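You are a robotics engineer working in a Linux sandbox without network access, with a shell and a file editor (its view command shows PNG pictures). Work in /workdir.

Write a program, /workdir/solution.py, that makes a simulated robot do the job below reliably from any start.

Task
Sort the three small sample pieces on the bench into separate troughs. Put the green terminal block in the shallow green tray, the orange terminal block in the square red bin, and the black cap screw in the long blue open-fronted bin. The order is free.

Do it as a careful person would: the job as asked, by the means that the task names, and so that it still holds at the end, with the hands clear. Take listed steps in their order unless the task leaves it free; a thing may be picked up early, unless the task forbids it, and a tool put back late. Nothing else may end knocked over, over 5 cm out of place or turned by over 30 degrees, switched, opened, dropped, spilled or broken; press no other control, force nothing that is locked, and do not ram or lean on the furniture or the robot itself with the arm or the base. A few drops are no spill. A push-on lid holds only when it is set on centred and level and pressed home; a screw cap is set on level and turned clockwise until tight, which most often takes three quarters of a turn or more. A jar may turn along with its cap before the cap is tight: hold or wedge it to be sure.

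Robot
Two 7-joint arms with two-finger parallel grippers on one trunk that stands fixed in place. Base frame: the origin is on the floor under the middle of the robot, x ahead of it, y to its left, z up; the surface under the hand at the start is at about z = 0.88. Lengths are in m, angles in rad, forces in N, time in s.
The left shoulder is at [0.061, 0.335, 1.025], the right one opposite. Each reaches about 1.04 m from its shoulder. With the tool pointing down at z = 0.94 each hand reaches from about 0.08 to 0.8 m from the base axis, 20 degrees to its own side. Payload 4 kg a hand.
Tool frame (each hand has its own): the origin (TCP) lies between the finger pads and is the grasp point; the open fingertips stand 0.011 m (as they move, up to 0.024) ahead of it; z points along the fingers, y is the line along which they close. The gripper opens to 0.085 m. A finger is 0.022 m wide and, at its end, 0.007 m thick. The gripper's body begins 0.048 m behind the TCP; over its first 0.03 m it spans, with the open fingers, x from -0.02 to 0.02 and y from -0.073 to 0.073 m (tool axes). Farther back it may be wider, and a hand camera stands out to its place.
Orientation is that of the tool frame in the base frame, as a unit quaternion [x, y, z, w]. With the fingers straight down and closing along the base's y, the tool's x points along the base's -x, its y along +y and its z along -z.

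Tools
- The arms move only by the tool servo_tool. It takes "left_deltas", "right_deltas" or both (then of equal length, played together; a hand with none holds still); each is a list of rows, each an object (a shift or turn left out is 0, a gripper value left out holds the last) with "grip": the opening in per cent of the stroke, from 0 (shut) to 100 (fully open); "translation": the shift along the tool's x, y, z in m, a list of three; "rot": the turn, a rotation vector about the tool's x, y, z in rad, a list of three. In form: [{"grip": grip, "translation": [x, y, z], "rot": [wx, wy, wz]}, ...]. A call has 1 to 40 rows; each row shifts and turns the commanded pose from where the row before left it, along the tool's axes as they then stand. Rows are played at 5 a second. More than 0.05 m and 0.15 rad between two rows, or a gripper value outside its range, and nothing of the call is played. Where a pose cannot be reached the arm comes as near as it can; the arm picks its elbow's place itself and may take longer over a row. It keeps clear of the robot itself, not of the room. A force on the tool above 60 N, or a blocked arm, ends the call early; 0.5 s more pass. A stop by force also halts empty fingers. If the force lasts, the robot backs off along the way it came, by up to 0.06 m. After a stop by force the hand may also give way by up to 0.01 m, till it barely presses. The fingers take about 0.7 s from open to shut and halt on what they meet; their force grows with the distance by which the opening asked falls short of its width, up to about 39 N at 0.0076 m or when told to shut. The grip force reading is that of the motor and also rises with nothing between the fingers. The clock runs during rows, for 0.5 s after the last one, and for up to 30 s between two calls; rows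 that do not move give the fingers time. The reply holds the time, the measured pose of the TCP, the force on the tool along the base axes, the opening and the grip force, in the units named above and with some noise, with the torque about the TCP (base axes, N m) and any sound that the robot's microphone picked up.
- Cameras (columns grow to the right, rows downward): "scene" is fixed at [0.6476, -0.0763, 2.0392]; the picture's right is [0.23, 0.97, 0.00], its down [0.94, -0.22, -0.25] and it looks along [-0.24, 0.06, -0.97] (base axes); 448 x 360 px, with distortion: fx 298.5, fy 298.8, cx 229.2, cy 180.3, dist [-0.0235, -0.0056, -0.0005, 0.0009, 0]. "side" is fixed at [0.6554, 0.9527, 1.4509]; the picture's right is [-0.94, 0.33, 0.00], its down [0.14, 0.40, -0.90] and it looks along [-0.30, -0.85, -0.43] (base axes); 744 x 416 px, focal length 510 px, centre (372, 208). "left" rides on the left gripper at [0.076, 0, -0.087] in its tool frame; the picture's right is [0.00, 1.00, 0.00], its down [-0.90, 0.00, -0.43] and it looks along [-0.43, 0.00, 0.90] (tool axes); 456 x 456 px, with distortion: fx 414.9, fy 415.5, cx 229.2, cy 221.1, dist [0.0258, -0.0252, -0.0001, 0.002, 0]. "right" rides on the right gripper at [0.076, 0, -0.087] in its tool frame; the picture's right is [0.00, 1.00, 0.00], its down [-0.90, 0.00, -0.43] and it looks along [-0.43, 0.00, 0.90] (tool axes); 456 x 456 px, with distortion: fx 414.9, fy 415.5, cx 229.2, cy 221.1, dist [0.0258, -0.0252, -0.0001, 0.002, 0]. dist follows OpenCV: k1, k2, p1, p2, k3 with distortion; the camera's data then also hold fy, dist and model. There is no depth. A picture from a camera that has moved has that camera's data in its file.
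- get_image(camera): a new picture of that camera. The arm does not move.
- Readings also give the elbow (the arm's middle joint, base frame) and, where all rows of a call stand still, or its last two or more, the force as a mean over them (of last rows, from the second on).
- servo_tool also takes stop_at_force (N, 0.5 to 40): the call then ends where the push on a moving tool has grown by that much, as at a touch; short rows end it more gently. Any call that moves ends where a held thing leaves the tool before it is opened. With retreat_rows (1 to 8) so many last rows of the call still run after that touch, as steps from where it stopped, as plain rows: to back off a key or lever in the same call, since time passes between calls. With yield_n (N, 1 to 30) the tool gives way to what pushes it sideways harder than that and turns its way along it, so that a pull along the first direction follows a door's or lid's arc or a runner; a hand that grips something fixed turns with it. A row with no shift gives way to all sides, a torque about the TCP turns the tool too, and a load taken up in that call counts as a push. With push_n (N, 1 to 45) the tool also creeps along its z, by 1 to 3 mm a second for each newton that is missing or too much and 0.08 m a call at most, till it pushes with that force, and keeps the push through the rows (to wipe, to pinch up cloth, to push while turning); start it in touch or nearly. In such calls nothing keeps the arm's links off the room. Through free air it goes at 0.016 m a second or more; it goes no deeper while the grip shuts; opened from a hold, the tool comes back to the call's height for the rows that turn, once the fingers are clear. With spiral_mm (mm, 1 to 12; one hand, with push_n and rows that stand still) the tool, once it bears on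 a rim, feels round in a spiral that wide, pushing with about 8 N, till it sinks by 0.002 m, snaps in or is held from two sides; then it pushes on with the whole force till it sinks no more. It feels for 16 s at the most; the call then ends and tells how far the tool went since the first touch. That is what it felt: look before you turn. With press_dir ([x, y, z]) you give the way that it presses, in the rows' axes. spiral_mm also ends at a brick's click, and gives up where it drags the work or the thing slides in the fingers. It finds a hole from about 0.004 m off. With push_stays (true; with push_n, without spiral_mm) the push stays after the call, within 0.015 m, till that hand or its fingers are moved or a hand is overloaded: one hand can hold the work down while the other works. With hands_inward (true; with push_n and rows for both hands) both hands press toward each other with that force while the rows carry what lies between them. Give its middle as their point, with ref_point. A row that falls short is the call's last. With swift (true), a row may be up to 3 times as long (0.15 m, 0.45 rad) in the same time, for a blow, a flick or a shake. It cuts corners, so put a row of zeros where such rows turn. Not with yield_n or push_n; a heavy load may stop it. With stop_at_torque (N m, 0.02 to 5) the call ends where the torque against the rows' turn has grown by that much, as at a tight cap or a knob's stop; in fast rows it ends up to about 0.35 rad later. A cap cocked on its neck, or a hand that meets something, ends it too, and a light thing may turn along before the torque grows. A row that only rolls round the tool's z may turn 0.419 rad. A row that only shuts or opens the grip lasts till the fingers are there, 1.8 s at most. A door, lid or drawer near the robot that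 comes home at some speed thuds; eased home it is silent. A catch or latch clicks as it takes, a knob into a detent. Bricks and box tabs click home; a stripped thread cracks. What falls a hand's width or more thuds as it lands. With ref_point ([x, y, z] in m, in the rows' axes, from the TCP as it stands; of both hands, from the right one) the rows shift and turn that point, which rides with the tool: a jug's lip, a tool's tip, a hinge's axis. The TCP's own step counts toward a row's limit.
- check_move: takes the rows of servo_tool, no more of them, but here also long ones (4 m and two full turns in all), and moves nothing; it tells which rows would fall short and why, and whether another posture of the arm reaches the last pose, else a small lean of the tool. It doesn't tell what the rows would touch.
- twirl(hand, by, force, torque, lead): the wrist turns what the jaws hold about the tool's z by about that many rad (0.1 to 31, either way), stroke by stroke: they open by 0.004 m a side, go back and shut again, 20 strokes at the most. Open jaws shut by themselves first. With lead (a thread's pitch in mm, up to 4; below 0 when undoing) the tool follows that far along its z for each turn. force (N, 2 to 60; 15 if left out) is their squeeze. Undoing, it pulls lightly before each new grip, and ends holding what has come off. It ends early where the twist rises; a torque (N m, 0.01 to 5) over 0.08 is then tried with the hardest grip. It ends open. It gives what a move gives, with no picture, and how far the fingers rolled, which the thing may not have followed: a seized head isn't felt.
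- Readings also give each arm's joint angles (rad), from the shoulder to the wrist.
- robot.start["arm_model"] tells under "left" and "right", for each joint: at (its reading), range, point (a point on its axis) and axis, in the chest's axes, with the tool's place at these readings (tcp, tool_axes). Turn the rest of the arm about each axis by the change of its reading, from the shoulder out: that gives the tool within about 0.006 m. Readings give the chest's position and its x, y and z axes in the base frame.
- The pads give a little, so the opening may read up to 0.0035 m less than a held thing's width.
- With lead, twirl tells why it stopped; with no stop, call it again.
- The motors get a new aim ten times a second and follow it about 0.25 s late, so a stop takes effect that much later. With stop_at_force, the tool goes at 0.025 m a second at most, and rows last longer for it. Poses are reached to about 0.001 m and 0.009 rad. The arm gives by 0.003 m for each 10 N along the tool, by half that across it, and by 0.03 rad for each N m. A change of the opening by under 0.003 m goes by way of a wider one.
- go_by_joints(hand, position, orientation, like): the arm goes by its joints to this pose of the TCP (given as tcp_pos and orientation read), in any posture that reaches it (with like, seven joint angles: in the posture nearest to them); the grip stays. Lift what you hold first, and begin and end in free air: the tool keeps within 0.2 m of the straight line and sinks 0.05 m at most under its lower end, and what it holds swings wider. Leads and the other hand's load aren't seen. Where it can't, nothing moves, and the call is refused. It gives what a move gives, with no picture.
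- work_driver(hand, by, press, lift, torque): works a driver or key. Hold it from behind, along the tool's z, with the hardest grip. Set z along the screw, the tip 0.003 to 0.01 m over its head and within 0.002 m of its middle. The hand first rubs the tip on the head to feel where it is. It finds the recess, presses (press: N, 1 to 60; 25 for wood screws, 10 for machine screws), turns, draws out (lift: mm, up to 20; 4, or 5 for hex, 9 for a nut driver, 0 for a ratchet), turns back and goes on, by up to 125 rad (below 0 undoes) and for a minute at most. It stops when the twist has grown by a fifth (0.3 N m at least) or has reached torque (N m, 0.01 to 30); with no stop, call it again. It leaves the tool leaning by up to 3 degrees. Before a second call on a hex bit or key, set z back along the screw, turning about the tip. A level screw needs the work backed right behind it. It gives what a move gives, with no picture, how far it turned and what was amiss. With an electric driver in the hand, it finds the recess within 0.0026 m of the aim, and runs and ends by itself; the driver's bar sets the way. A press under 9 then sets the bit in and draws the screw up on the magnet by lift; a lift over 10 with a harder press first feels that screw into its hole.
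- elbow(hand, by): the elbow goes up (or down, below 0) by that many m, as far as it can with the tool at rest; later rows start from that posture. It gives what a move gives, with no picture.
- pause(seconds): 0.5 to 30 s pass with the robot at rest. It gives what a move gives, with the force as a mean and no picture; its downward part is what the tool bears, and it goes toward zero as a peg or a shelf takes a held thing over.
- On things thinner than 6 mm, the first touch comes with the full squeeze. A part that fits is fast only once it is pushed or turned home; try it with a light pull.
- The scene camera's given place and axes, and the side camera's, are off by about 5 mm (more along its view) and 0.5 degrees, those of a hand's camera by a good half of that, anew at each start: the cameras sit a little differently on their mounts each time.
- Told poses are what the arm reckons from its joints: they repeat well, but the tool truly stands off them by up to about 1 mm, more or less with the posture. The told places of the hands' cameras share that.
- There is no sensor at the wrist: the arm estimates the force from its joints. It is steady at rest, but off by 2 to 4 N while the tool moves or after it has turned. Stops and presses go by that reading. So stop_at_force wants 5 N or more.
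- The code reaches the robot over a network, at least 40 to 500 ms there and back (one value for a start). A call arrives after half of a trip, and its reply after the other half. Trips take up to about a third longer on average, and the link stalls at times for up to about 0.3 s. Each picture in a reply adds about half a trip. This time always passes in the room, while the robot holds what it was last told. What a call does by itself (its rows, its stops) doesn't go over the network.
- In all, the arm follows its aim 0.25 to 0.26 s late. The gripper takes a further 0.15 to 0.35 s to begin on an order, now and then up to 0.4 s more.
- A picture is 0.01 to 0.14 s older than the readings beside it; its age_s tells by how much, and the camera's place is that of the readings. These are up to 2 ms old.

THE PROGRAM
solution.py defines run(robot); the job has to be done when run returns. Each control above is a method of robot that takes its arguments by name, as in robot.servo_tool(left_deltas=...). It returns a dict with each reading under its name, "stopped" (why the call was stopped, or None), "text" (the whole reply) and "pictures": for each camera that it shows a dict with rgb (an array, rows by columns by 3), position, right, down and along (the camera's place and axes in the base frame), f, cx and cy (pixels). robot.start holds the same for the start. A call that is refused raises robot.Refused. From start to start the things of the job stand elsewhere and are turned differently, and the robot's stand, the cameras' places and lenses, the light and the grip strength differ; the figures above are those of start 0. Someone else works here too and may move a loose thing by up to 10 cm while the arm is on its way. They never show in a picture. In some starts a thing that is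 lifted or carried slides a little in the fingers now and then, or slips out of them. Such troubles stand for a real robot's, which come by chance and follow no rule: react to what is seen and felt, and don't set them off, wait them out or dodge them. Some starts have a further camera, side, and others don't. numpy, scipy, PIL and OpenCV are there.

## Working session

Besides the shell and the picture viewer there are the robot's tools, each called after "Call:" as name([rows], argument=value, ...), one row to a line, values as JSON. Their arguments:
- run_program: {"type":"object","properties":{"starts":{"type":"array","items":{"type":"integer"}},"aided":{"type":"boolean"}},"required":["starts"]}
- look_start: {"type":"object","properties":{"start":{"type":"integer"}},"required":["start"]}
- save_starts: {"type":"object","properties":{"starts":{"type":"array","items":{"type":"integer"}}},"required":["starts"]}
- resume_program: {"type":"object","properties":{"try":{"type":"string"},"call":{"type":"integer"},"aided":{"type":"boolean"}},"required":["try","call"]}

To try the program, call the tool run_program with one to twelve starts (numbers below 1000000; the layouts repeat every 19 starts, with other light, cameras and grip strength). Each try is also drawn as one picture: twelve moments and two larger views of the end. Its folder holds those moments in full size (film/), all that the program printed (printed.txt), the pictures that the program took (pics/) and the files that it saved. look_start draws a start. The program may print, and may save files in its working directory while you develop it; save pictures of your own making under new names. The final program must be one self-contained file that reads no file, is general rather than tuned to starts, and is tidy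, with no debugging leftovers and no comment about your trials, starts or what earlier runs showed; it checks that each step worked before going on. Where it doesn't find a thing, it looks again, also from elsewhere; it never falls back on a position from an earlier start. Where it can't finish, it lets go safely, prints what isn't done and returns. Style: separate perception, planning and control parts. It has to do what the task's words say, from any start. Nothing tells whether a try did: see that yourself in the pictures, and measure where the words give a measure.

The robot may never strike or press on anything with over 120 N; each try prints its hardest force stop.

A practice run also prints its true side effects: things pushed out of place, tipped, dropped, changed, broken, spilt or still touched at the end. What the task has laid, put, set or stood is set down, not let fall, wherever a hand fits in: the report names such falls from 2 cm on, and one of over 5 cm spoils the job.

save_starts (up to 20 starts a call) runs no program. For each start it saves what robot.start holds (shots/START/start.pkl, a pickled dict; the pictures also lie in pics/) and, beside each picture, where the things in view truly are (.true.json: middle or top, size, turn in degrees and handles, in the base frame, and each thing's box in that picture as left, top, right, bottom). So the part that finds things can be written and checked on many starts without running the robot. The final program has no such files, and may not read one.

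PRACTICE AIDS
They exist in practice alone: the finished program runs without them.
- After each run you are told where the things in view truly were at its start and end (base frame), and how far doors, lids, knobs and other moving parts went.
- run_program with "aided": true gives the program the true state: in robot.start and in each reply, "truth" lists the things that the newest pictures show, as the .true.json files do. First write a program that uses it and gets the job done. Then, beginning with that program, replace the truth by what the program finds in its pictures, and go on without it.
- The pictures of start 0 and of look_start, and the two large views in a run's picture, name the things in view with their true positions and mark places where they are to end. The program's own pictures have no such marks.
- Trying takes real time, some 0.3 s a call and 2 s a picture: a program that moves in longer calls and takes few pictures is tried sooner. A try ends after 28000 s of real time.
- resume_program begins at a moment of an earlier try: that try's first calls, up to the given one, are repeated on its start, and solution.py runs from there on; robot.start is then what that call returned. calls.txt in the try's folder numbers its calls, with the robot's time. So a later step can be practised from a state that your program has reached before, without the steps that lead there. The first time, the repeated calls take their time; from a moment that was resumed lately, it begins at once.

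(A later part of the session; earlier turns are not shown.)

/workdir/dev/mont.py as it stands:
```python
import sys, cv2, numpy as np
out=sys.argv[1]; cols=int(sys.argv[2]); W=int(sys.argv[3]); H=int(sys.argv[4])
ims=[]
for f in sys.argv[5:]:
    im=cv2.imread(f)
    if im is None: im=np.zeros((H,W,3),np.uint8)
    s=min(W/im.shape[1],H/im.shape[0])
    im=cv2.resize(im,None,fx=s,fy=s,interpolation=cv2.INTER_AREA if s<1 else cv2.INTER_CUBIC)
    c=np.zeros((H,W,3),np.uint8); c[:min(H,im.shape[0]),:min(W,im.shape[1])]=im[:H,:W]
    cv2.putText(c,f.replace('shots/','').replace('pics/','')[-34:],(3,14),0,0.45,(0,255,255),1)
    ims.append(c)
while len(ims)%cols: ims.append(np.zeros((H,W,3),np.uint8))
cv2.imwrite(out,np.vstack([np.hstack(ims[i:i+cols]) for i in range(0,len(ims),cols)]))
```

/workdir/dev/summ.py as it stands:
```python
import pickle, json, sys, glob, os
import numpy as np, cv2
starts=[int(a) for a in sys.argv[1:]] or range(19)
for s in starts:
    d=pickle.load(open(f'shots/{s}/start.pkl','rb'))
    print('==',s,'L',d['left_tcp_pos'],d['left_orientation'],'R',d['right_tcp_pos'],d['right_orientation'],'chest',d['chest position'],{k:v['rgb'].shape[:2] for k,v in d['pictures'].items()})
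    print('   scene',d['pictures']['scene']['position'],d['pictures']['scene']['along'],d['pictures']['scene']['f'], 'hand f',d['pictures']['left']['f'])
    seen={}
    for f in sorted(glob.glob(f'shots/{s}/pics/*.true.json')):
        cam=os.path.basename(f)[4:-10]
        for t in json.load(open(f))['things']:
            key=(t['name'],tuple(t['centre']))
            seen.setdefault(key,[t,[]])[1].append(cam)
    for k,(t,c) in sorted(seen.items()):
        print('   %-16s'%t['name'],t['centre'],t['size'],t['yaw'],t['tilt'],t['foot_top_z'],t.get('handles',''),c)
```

View /workdir/view/a.png

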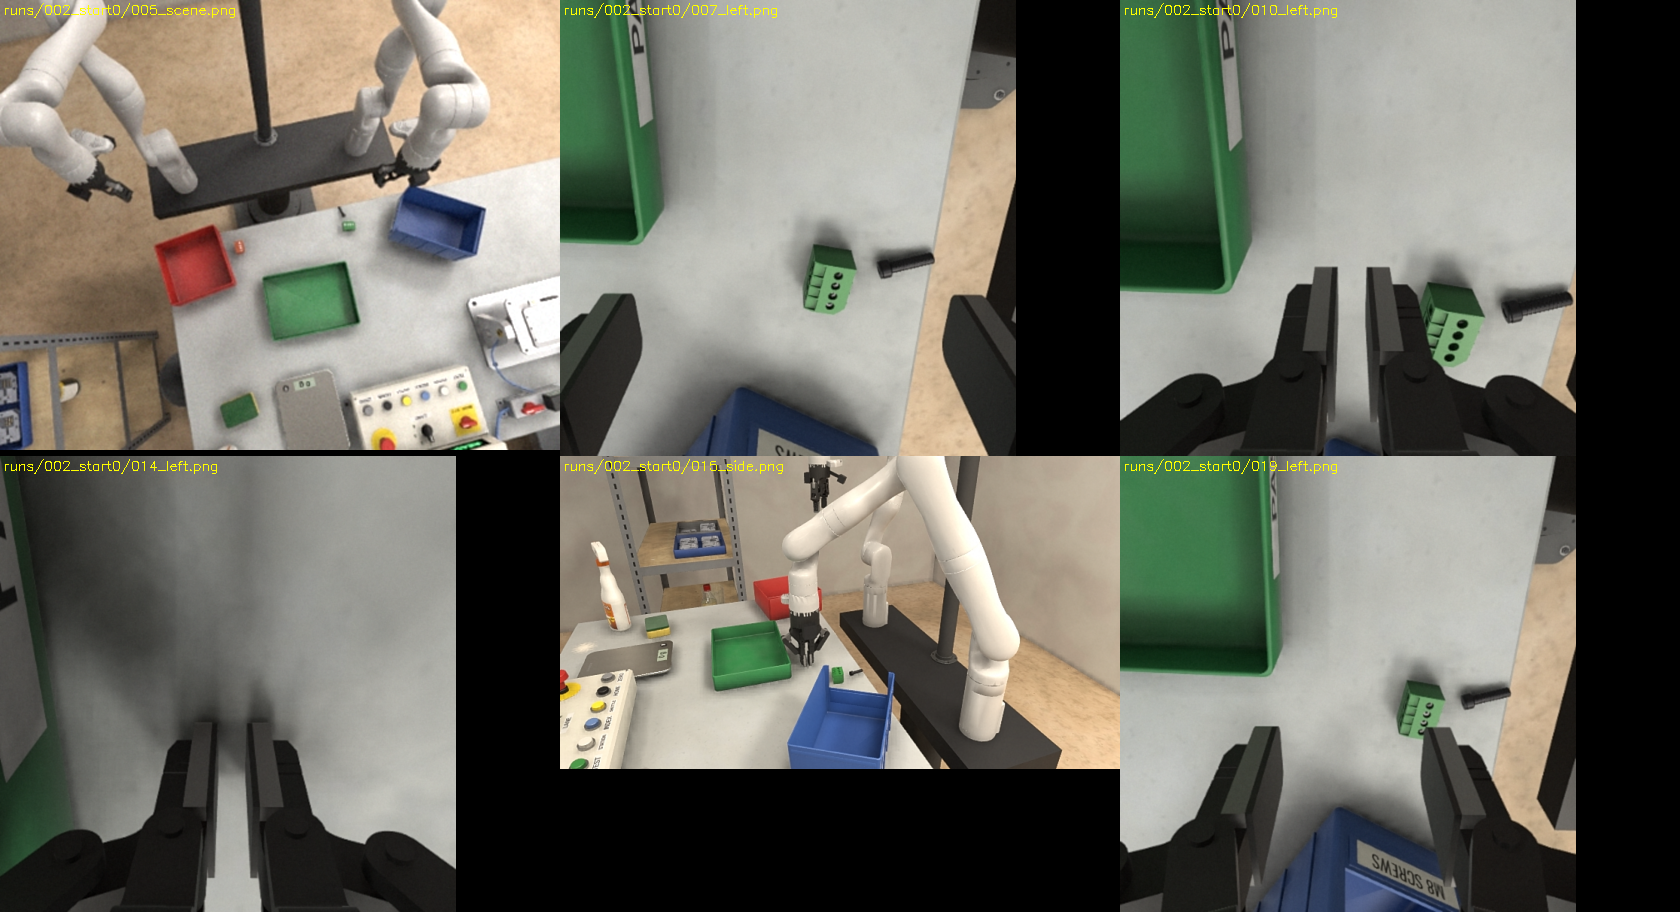

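Call:
save_starts(starts=[19,20,21,22,23,24,25,26,27,28,29,30,31,32,33,34,35,36,37])

```text
shots/19: start.pkl, pics/000_scene.true.json, pics/000_right.true.json, pics/000_left.true.json, pics/000_side.true.json
shots/20: start.pkl, pics/000_scene.true.json, pics/000_right.true.json, pics/000_left.true.json, pics/000_side.true.json
shots/21: start.pkl, pics/000_scene.true.json, pics/000_right.true.json, pics/000_left.true.json, pics/000_side.true.json
shots/22: start.pkl, pics/000_scene.true.json, pics/000_right.true.json, pics/000_left.true.json, pics/000_side.true.json
shots/23: start.pkl, pics/000_scene.true.json, pics/000_right.true.json, pics/000_left.true.json, pics/000_side.true.json
shots/24: start.pkl, pics/000_scene.true.json, pics/000_right.true.json, pics/000_left.true.json, pics/000_side.true.json
shots/25: start.pkl, pics/000_scene.true.json, pics/000_right.true.json, pics/000_left.true.json, pics/000_side.true.json
shots/26: start.pkl, pics/000_scene.true.json, pics/000_right.true.json, pics/000_left.true.json, pics/000_side.true.json
shots/27: start.pkl, pics/000_scene.true.json, pics/000_right.true.json, pics/000_left.true.json, pics/000_side.true.json
shots/28: start.pkl, pics/000_scene.true.json, pics/000_right.true.json, pics/000_left.true.json, pics/000_side.true.json
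shots/29: start.pkl, pics/000_scene.true.json, pics/000_right.true.json, pics/000_left.true.json, pics/000_side.true.json
shots/30: start.pkl, pics/000_scene.true.json, pics/000_right.true.json, pics/000_left.true.json, pics/000_side.true.json
shots/31: start.pkl, pics/000_scene.true.json, pics/000_right.true.json, pics/000_left.true.json, pics/000_side.true.json
shots/32: start.pkl, pics/000_scene.true.json, pics/000_right.true.json, pics/000_left.true.json, pics/000_side.true.json
shots/33: start.pkl, pics/000_scene.true.json, pics/000_right.true.json, pics/000_left.true.json, pics/000_side.true.json
shots/34: start.pkl, pics/000_scene.true.json, pics/000_right.true.json, pics/000_left.true.json, pics/000_side.true.json
shots/35: start.pkl, pics/000_scene.true.json, pics/000_right.true.json, pics/000_left.true.json, pics/000_side.true.json
shots/36: start.pkl, pics/000_scene.true.json, pics/000_right.true.json, pics/000_left.true.json, pics/000_side.true.json
shots/37: start.pkl, pics/000_scene.true.json, pics/000_right.true.json, pics/000_left.true.json, pics/000_side.true.json
```

Call:
save_starts(starts=[38,39,40,41,42,43,44,45,46,47,48,49,50,51,52,53,54,55,56])

```text
shots/38: start.pkl, pics/000_scene.true.json, pics/000_right.true.json, pics/000_left.true.json, pics/000_side.true.json
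shots/39: start.pkl, pics/000_scene.true.json, pics/000_right.true.json, pics/000_left.true.json, pics/000_side.true.json
shots/40: start.pkl, pics/000_scene.true.json, pics/000_right.true.json, pics/000_left.true.json, pics/000_side.true.json
shots/41: start.pkl, pics/000_scene.true.json, pics/000_right.true.json, pics/000_left.true.json, pics/000_side.true.json
shots/42: start.pkl, pics/000_scene.true.json, pics/000_right.true.json, pics/000_left.true.json, pics/000_side.true.json
shots/43: start.pkl, pics/000_scene.true.json, pics/000_right.true.json, pics/000_left.true.json, pics/000_side.true.json
shots/44: start.pkl, pics/000_scene.true.json, pics/000_right.true.json, pics/000_left.true.json, pics/000_side.true.json
shots/45: start.pkl, pics/000_scene.true.json, pics/000_right.true.json, pics/000_left.true.json, pics/000_side.true.json
shots/46: start.pkl, pics/000_scene.true.json, pics/000_right.true.json, pics/000_left.true.json, pics/000_side.true.json
shots/47: start.pkl, pics/000_scene.true.json, pics/000_right.true.json, pics/000_left.true.json, pics/000_side.true.json
shots/48: start.pkl, pics/000_scene.true.json, pics/000_right.true.json, pics/000_left.true.json, pics/000_side.true.json
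shots/49: start.pkl, pics/000_scene.true.json, pics/000_right.true.json, pics/000_left.true.json, pics/000_side.true.json
shots/50: start.pkl, pics/000_scene.true.json, pics/000_right.true.json, pics/000_left.true.json, pics/000_side.true.json
shots/51: start.pkl, pics/000_scene.true.json, pics/000_right.true.json, pics/000_left.true.json, pics/000_side.true.json
shots/52: start.pkl, pics/000_scene.true.json, pics/000_right.true.json, pics/000_left.true.json, pics/000_side.true.json
shots/53: start.pkl, pics/000_scene.true.json, pics/000_right.true.json, pics/000_left.true.json, pics/000_side.true.json
shots/54: start.pkl, pics/000_scene.true.json, pics/000_right.true.json, pics/000_left.true.json, pics/000_side.true.json
shots/55: start.pkl, pics/000_scene.true.json, pics/000_right.true.json, pics/000_left.true.json, pics/000_side.true.json
shots/56: start.pkl, pics/000_scene.true.json, pics/000_right.true.json, pics/000_left.true.json, pics/000_side.true.json
```

```bash
cd /workdir; ls shots | wc -l; python3 dev/summ.py 19 20 38 39 | cut -c1-170; python3 - <<'E'
import pickle
for s in range(57):
    d=pickle.load(open(f'shots/{s}/start.pkl','rb'))
    print(s,{k:(v['rgb'].shape[:2],round(v['f']),v.get('model')) for k,v in d['pictures'].items()}) if s%7==0 else None
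E
python3 dev/mont.py view/a.png 6 330 265 $(for i in $(seq 19 48); do echo shots/$i/pics/000_scene.png; done)
```

```text
57
== 19 L [0.3402, 0.1606, 1.196] [0.0, 1.0, 0.0, 0.0] R [0.3532, -0.1296, 1.1961] [0.0, 1.0, 0.0, 0.0] chest [-0.0, 0.0, 1.0249] {'scene': (360, 448), 'right': (456, 456),
   scene [ 0.6141 -0.1471  2.0325] [-0.2693  0.1591 -0.9498] 334.6 hand f 414.9
   cap screw        [0.341, 0.175, 0.886] [0.037, 0.013, 0.013] 13.0 5 [0.878, 0.894]  ['left', 'right', 'scene', 'side']
   green pass tray  [0.593, 0.007, 0.902] [0.26, 0.19, 0.045] -92.0 0 [0.88, 0.925]  ['left', 'right', 'scene', 'side']
   red reject bin   [0.416, -0.305, 0.92] [0.19, 0.19, 0.08] -82.0 0 [0.88, 0.96]  ['left', 'right', 'scene', 'side']
   screw bin        [0.461, 0.427, 0.942] [0.15, 0.235, 0.125] -32.0 0 [0.88, 1.005] [[0.401, 0.33, 0.945]] ['left', 'right', 'scene', 'side']
   terminal block   [0.384, -0.168, 0.893] [0.037, 0.027, 0.026] 2.0 0 [0.88, 0.906]  ['left', 'right', 'scene', 'side']
   terminal block   [0.395, 0.183, 0.893] [0.037, 0.027, 0.026] 80.0 0 [0.88, 0.906]  ['left', 'right', 'scene', 'side']
== 20 L [0.324, 0.1904, 1.1956] [-0.001, 1.0, 0.0, -0.001] R [0.3658, -0.086, 1.1959] [-0.001, 1.0, 0.0, 0.001] chest [0.0002, 0.0002, 1.0247] {'scene': (360, 448), 'righ
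   scene [0.6669 0.2797 1.9696] [-0.1851 -0.2328 -0.9548] 361.9 hand f 414.9
   cap screw        [0.498, 0.066, 0.886] [0.037, 0.013, 0.013] 77.0 5 [0.878, 0.894]  ['left', 'right', 'scene', 'side']
   green pass tray  [0.65, 0.03, 0.902] [0.26, 0.19, 0.045] -90.0 0 [0.88, 0.925]  ['left', 'right', 'scene', 'side']
   red reject bin   [0.462, -0.247, 0.92] [0.19, 0.19, 0.08] -121.0 0 [0.88, 0.96]  ['left', 'right', 'scene', 'side']
   screw bin        [0.665, 0.329, 0.942] [0.15, 0.235, 0.125] -37.0 0 [0.88, 1.005] [[0.597, 0.237, 0.945]] ['left', 'right', 'scene', 'side']
   terminal block   [0.391, -0.055, 0.893] [0.037, 0.027, 0.026] 110.0 0 [0.88, 0.906]  ['left', 'right', 'scene', 'side']
   terminal block   [0.454, 0.123, 0.893] [0.037, 0.027, 0.026] 132.0 0 [0.88, 0.906]  ['left', 'right', 'scene', 'side']
== 38 L [0.382, 0.2554, 1.1957] [0.0, 1.0, 0.0, -0.001] R [0.3536, -0.1287, 1.1959] [0.0, 1.0, 0.0, 0.0] chest [0.0, -0.0, 1.0247] {'scene': (360, 448), 'right': (456, 45
   scene [0.5983 0.0951 2.0624] [-0.2138 -0.0234 -0.9766] 372.1 hand f 414.9
   cap screw        [0.341, 0.175, 0.886] [0.037, 0.013, 0.013] 13.0 5 [0.878, 0.894]  ['left', 'right', 'scene', 'side']
   green pass tray  [0.593, 0.007, 0.902] [0.26, 0.19, 0.045] -92.0 0 [0.88, 0.925]  ['left', 'right', 'scene', 'side']
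   red reject bin   [0.416, -0.305, 0.92] [0.19, 0.19, 0.08] -83.0 0 [0.88, 0.96]  ['left', 'right', 'scene', 'side']
   screw bin        [0.461, 0.427, 0.942] [0.15, 0.235, 0.125] -32.0 0 [0.88, 1.005] [[0.401, 0.33, 0.945]] ['left', 'right', 'scene', 'side']
   terminal block   [0.384, -0.168, 0.893] [0.037, 0.027, 0.026] 2.0 0 [0.88, 0.906]  ['left', 'right', 'scene', 'side']
   terminal block   [0.395, 0.183, 0.893] [0.037, 0.027, 0.026] 80.0 0 [0.88, 0.906]  ['left', 'right', 'scene', 'side']
== 39 L [0.3462, 0.1469, 1.1958] [0.0, 1.0, 0.0, 0.0] R [0.3624, -0.1015, 1.196] [-0.001, 1.0, 0.0, 0.001] chest [0.0, -0.0001, 1.0248] {'scene': (360, 448), 'right': (45
   scene [0.7451 0.0278 1.9797] [-0.2855  0.043  -0.9574] 396.5 hand f 414.9
   cap screw        [0.498, 0.066, 0.886] [0.037, 0.013, 0.013] 77.0 5 [0.878, 0.894]  ['left', 'right', 'scene', 'side']
   green pass tray  [0.65, 0.03, 0.902] [0.26, 0.19, 0.045] -90.0 0 [0.88, 0.925]  ['left', 'right', 'scene', 'side']
   red reject bin   [0.462, -0.247, 0.92] [0.19, 0.19, 0.08] -121.0 0 [0.88, 0.96]  ['left', 'right', 'scene', 'side']
   screw bin        [0.665, 0.329, 0.942] [0.15, 0.235, 0.125] -37.0 0 [0.88, 1.005] [[0.597, 0.237, 0.945]] ['left', 'right', 'scene', 'side']
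   terminal block   [0.391, -0.055, 0.893] [0.037, 0.027, 0.026] 110.0 0 [0.88, 0.906]  ['left', 'right', 'scene', 'side']
   terminal block   [0.454, 0.123, 0.893] [0.037, 0.027, 0.026] 132.0 0 [0.88, 0.906]  ['left', 'right', 'scene', 'side']
0 {'scene': ((360, 448), 298, 'radial'), 'right': ((456, 456), 415, 'radial'), 'left': ((456, 456), 415, 'radial'), 'side': ((416, 744), 510, None)}
7 {'scene': ((360, 448), 357, 'radial'), 'right': ((456, 456), 415, 'radial'), 'left': ((456, 456), 415, 'radial'), 'side': ((416, 744), 513, None)}
14 {'scene': ((360, 448), 298, 'radial'), 'right': ((456, 456), 415, 'radial'), 'left': ((456, 456), 415, 'radial'), 'side': ((416, 744), 508, None)}
21 {'scene': ((360, 448), 380, 'radial'), 'right': ((456, 456), 415, 'radial'), 'left': ((456, 456), 415, 'radial'), 'side': ((416, 744), 572, None)}
28 {'scene': ((360, 448), 377, 'radial'), 'right': ((456, 456), 415, 'radial'), 'left': ((456, 456), 415, 'radial'), 'side': ((416, 744), 567, None)}
35 {'scene': ((360, 448), 284, 'radial'), 'right': ((456, 456), 415, 'radial'), 'left': ((456, 456), 415, 'radial'), 'side': ((416, 744), 572, None)}
42 {'scene': ((360, 448), 334, 'radial'), 'right': ((456, 456), 415, 'radial'), 'left': ((456, 456), 415, 'radial'), 'side': ((416, 744), 546, None)}
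49 {'scene': ((360, 448), 372, 'radial'), 'right': ((456, 456), 415, 'radial'), 'left': ((456, 456), 415, 'radial'), 'side': ((416, 744), 572, None)}
56 {'scene': ((360, 448), 374, 'radial'), 'right': ((456, 456), 415, 'radial'), 'left': ((456, 456), 415, 'radial'), 'side': ((416, 744), 562, None)}
```

View /workdir/view/a.png

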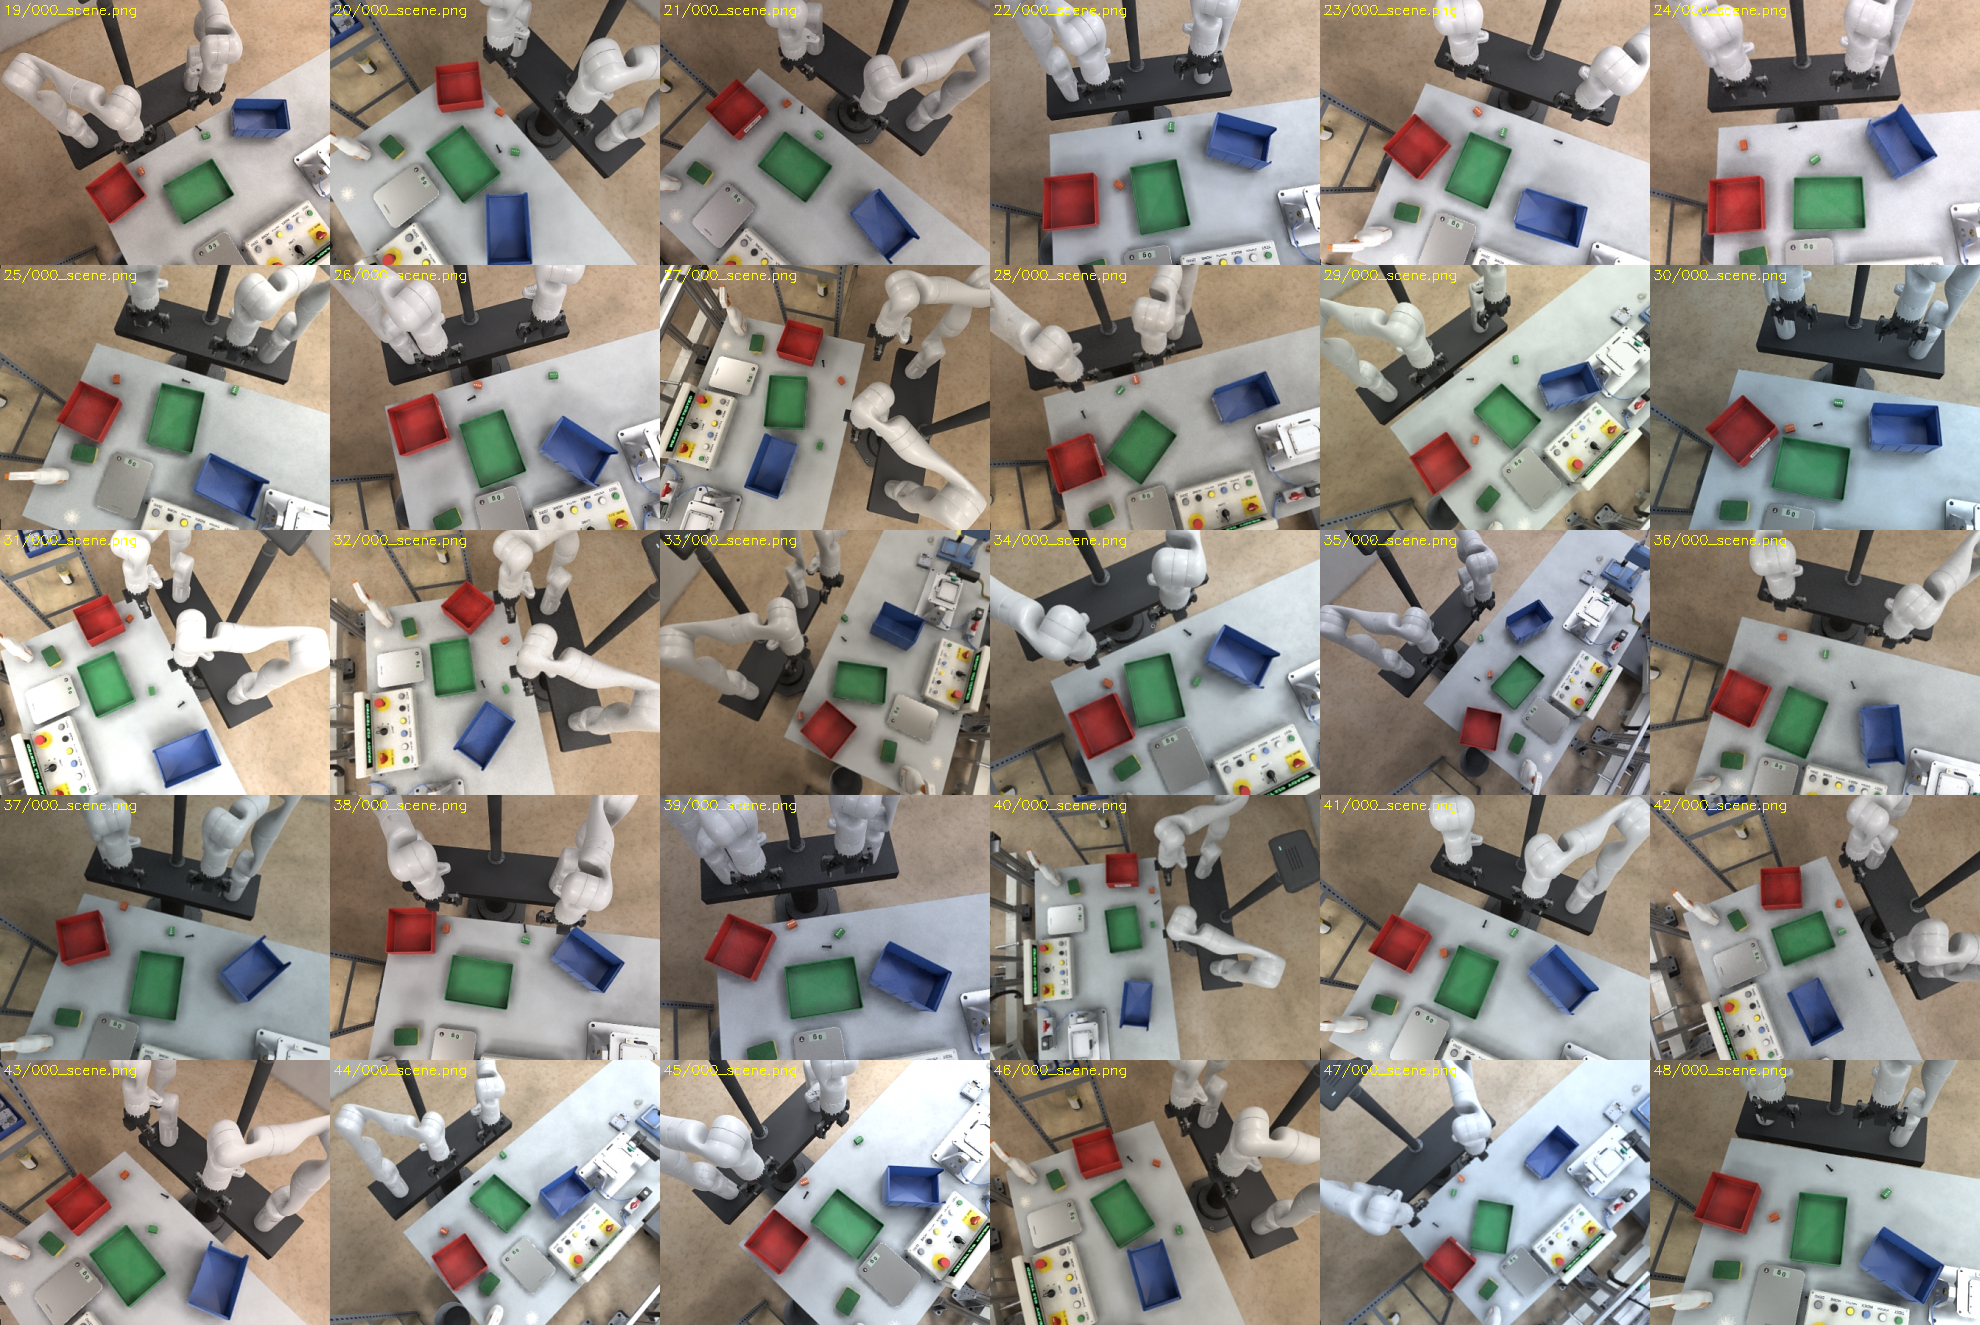

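```bash
cd /workdir; cat > dev/colors.py <<'E'
import pickle, json, numpy as np, cv2, collections
def proj(p,P):
    R=np.array([p['right'],p['down'],p['along']]); c=(np.asarray(P)-p['position'])@R.T
    x,y=c[...,0]/c[...,2],c[...,1]/c[...,2]
    k1,k2,p1,p2,k3=p.get('dist',np.zeros(5)); r=x*x+y*y; g=1+r*(k1+r*(k2+r*k3))
    return np.stack([p['f']*(x*g+2*p1*x*y+p2*(r+2*x*x))+p['cx'],p.get('fy',p['f'])*(y*g+p1*(r+2*y*y)+2*p2*x*y)+p['cy']],-1)
def corners(t,k=1):
    a=np.radians(t['yaw']);R=np.array([[np.cos(a),-np.sin(a),0],[np.sin(a),np.cos(a),0],[0,0,1]])
    return np.array([[i,j,l] for i in(-.5,.5) for j in(-.5,.5) for l in(-.5,.5)])*np.array(t['size'])*k@R.T+t['centre']
if __name__=='__main__':
  st=collections.defaultdict(list)
  for s in range(57):
    d=pickle.load(open(f'shots/{s}/start.pkl','rb'))
    for cam in('scene','left','right'):
        p=d['pictures'][cam]; rgb=p['rgb'].astype(np.float32)
        g=np.array([[x,y,.88] for x in np.arange(.36,.7,.01) for y in np.arange(-.3,.5,.01)])
        uv=proj(p,g).round().astype(int); ok=(uv>=0).all(1)&(uv[:,0]<rgb.shape[1])&(uv[:,1]<rgb.shape[0])
        c=rgb[uv[ok,1],uv[ok,0]]; m=((c.max(1)-c.min(1))/(c.max(1)+1)<.25)&(c.max(1)>80)
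        w=np.median(c[m],0); st[cam[:1]=='s','white'].append(np.r_[w[0]/w[1],w[2]/w[1],w[1]/255])
        hsv=cv2.cvtColor(rgb/w,cv2.COLOR_RGB2HSV); hsv[...,0]=(hsv[...,0]+60)%360-60
        for t in json.load(open(f'shots/{s}/pics/000_{cam}.true.json'))['things']:
            uv=proj(p,corners(t,.5 if t['size'][0]<.1 else .85)); mk=np.zeros(rgb.shape[:2],np.uint8)
            if (uv<0).any() or (uv[:,0]>rgb.shape[1]).any() or (uv[:,1]>(rgb.shape[0] if cam=='scene' else 285)).any():
                if t['size'][0]<.1: continue
            cv2.fillConvexPoly(mk,cv2.convexHull(uv.round().astype(np.int32)),1)
            if cam!='scene': mk[280:]=0
            if mk.sum()<3: continue
            v=hsv[mk>0]; n=t['name']
            if n=='terminal block': n+=' g' if np.median(v[:,0])>60 else ' o'
            if n=='cap screw': v=v[v[:,2]<=np.percentile(v[:,2],40)]
            else: v=v[v[:,1]>.2]
            if len(v)==0: print('none',s,cam,n); continue
            st[cam[:1]=='s',n].append(np.percentile(v,[10,50,90],axis=0).T.ravel())
  np.set_printoptions(precision=2,suppress=True,linewidth=200)
  for k in sorted(st):
    a=np.array(st[k]); print('scene' if k[0] else 'hand',k[1],len(a)); 
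    for q in(0,50,100): print('   ',q,np.percentile(a,q,axis=0))
E
python3 dev/colors.py
```

```text
hand cap screw 69
    0 [-60.   -31.33 246.96   0.01   0.03   0.06   0.13   0.16   0.19]
    50 [187.08 234.92 274.71   0.03   0.06   0.1    0.19   0.23   0.28]
    100 [245.6  270.42 293.37   0.07   0.14   0.24   0.33   0.39   0.8 ]
hand green pass tray 66
    0 [117.84 123.2  133.35   0.2    0.21   0.21   0.36   0.42   0.45]
    50 [133.6  135.55 137.54   0.37   0.42   0.52   0.5    0.74   0.82]
    100 [137.61 138.72 140.7    0.51   0.54   0.56   0.65   0.92   0.97]
hand red reject bin 39
    0 [-1.62  0.58  0.73  0.35  0.58  0.65  0.39  0.51  0.55]
    50 [0.51 1.57 2.63 0.59 0.68 0.74 0.64 0.76 0.98]
    100 [1.6  2.26 4.09 0.71 0.73 0.83 0.83 0.94 1.13]
hand screw bin 33
    0 [218.7  220.68 222.1    0.34   0.4    0.49   0.35   0.42   0.44]
    50 [221.34 223.11 225.45   0.43   0.5    0.55   0.49   0.58   0.76]
    100 [222.81 226.25 228.68   0.54   0.57   0.74   0.6    0.85   0.97]
hand terminal block g 76
    0 [116.89 123.06 124.74   0.3    0.36   0.39   0.24   0.43   0.71]
    50 [123.48 125.27 127.16   0.36   0.44   0.49   0.46   0.77   0.86]
    100 [126.35 128.13 132.91   0.45   0.52   0.69   0.64   1.03   1.07]
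hand terminal block o 51
    0 [13.74 15.14 15.68  0.5   0.61  0.66  0.47  0.9   1.  ]
    50 [15.09 16.73 17.6   0.6   0.7   0.76  0.63  1.08  1.19]
    100 [16.38 18.27 19.17  0.71  0.79  0.86  0.88  1.34  1.38]
hand white 114
    0 [0.9  0.92 0.54]
    50 [0.98 1.01 0.67]
    100 [1.07 1.11 0.95]
scene cap screw 57
    0 [-60.   -48.83  -4.84   0.     0.01   0.01   0.09   0.15   0.16]
    50 [ 23.53 180.   230.33   0.02   0.04   0.07   0.25   0.41   0.55]
    100 [225.4  270.16 294.93   0.11   0.17   0.29   1.03   1.08   1.1 ]
scene green pass tray 57
    0 [130.64 133.39 134.86   0.33   0.39   0.42   0.4    0.67   0.74]
    50 [133.55 135.39 136.79   0.41   0.45   0.49   0.52   0.72   0.79]
    100 [136.51 138.   139.81   0.45   0.5    0.54   0.6    0.82   0.9 ]
scene red reject bin 57
    0 [-0.62  0.76  1.53  0.57  0.63  0.69  0.44  0.66  0.8 ]
    50 [0.61 1.5  2.39 0.65 0.7  0.77 0.55 0.75 0.91]
    100 [1.56 2.35 3.35 0.72 0.76 0.82 0.66 0.86 1.02]
scene screw bin 57
    0 [220.11 222.26 223.9    0.33   0.44   0.6    0.28   0.45   0.59]
    50 [222.15 224.53 226.63   0.42   0.51   0.71   0.39   0.66   0.85]
    100 [224.04 225.75 228.36   0.48   0.61   0.79   0.51   0.83   1.04]
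scene terminal block g 57
    0 [116.99 118.3  119.64   0.2    0.22   0.24   0.31   0.58   0.69]
    50 [122.22 124.58 126.58   0.24   0.34   0.39   0.71   0.76   0.85]
    100 [129.54 130.91 142.95   0.35   0.44   0.49   0.84   0.92   1.03]
scene terminal block o 57
    0 [ 9.54 12.22 13.6   0.23  0.41  0.52  0.28  0.7   0.83]
    50 [13.83 15.16 15.99  0.4   0.59  0.68  0.84  0.96  1.04]
    100 [16.43 17.08 18.63  0.7   0.74  0.89  1.04  1.11  1.37]
scene white 57
    0 [0.89 0.93 0.55]
    50 [0.99 1.01 0.69]
    100 [1.07 1.09 0.94]
```

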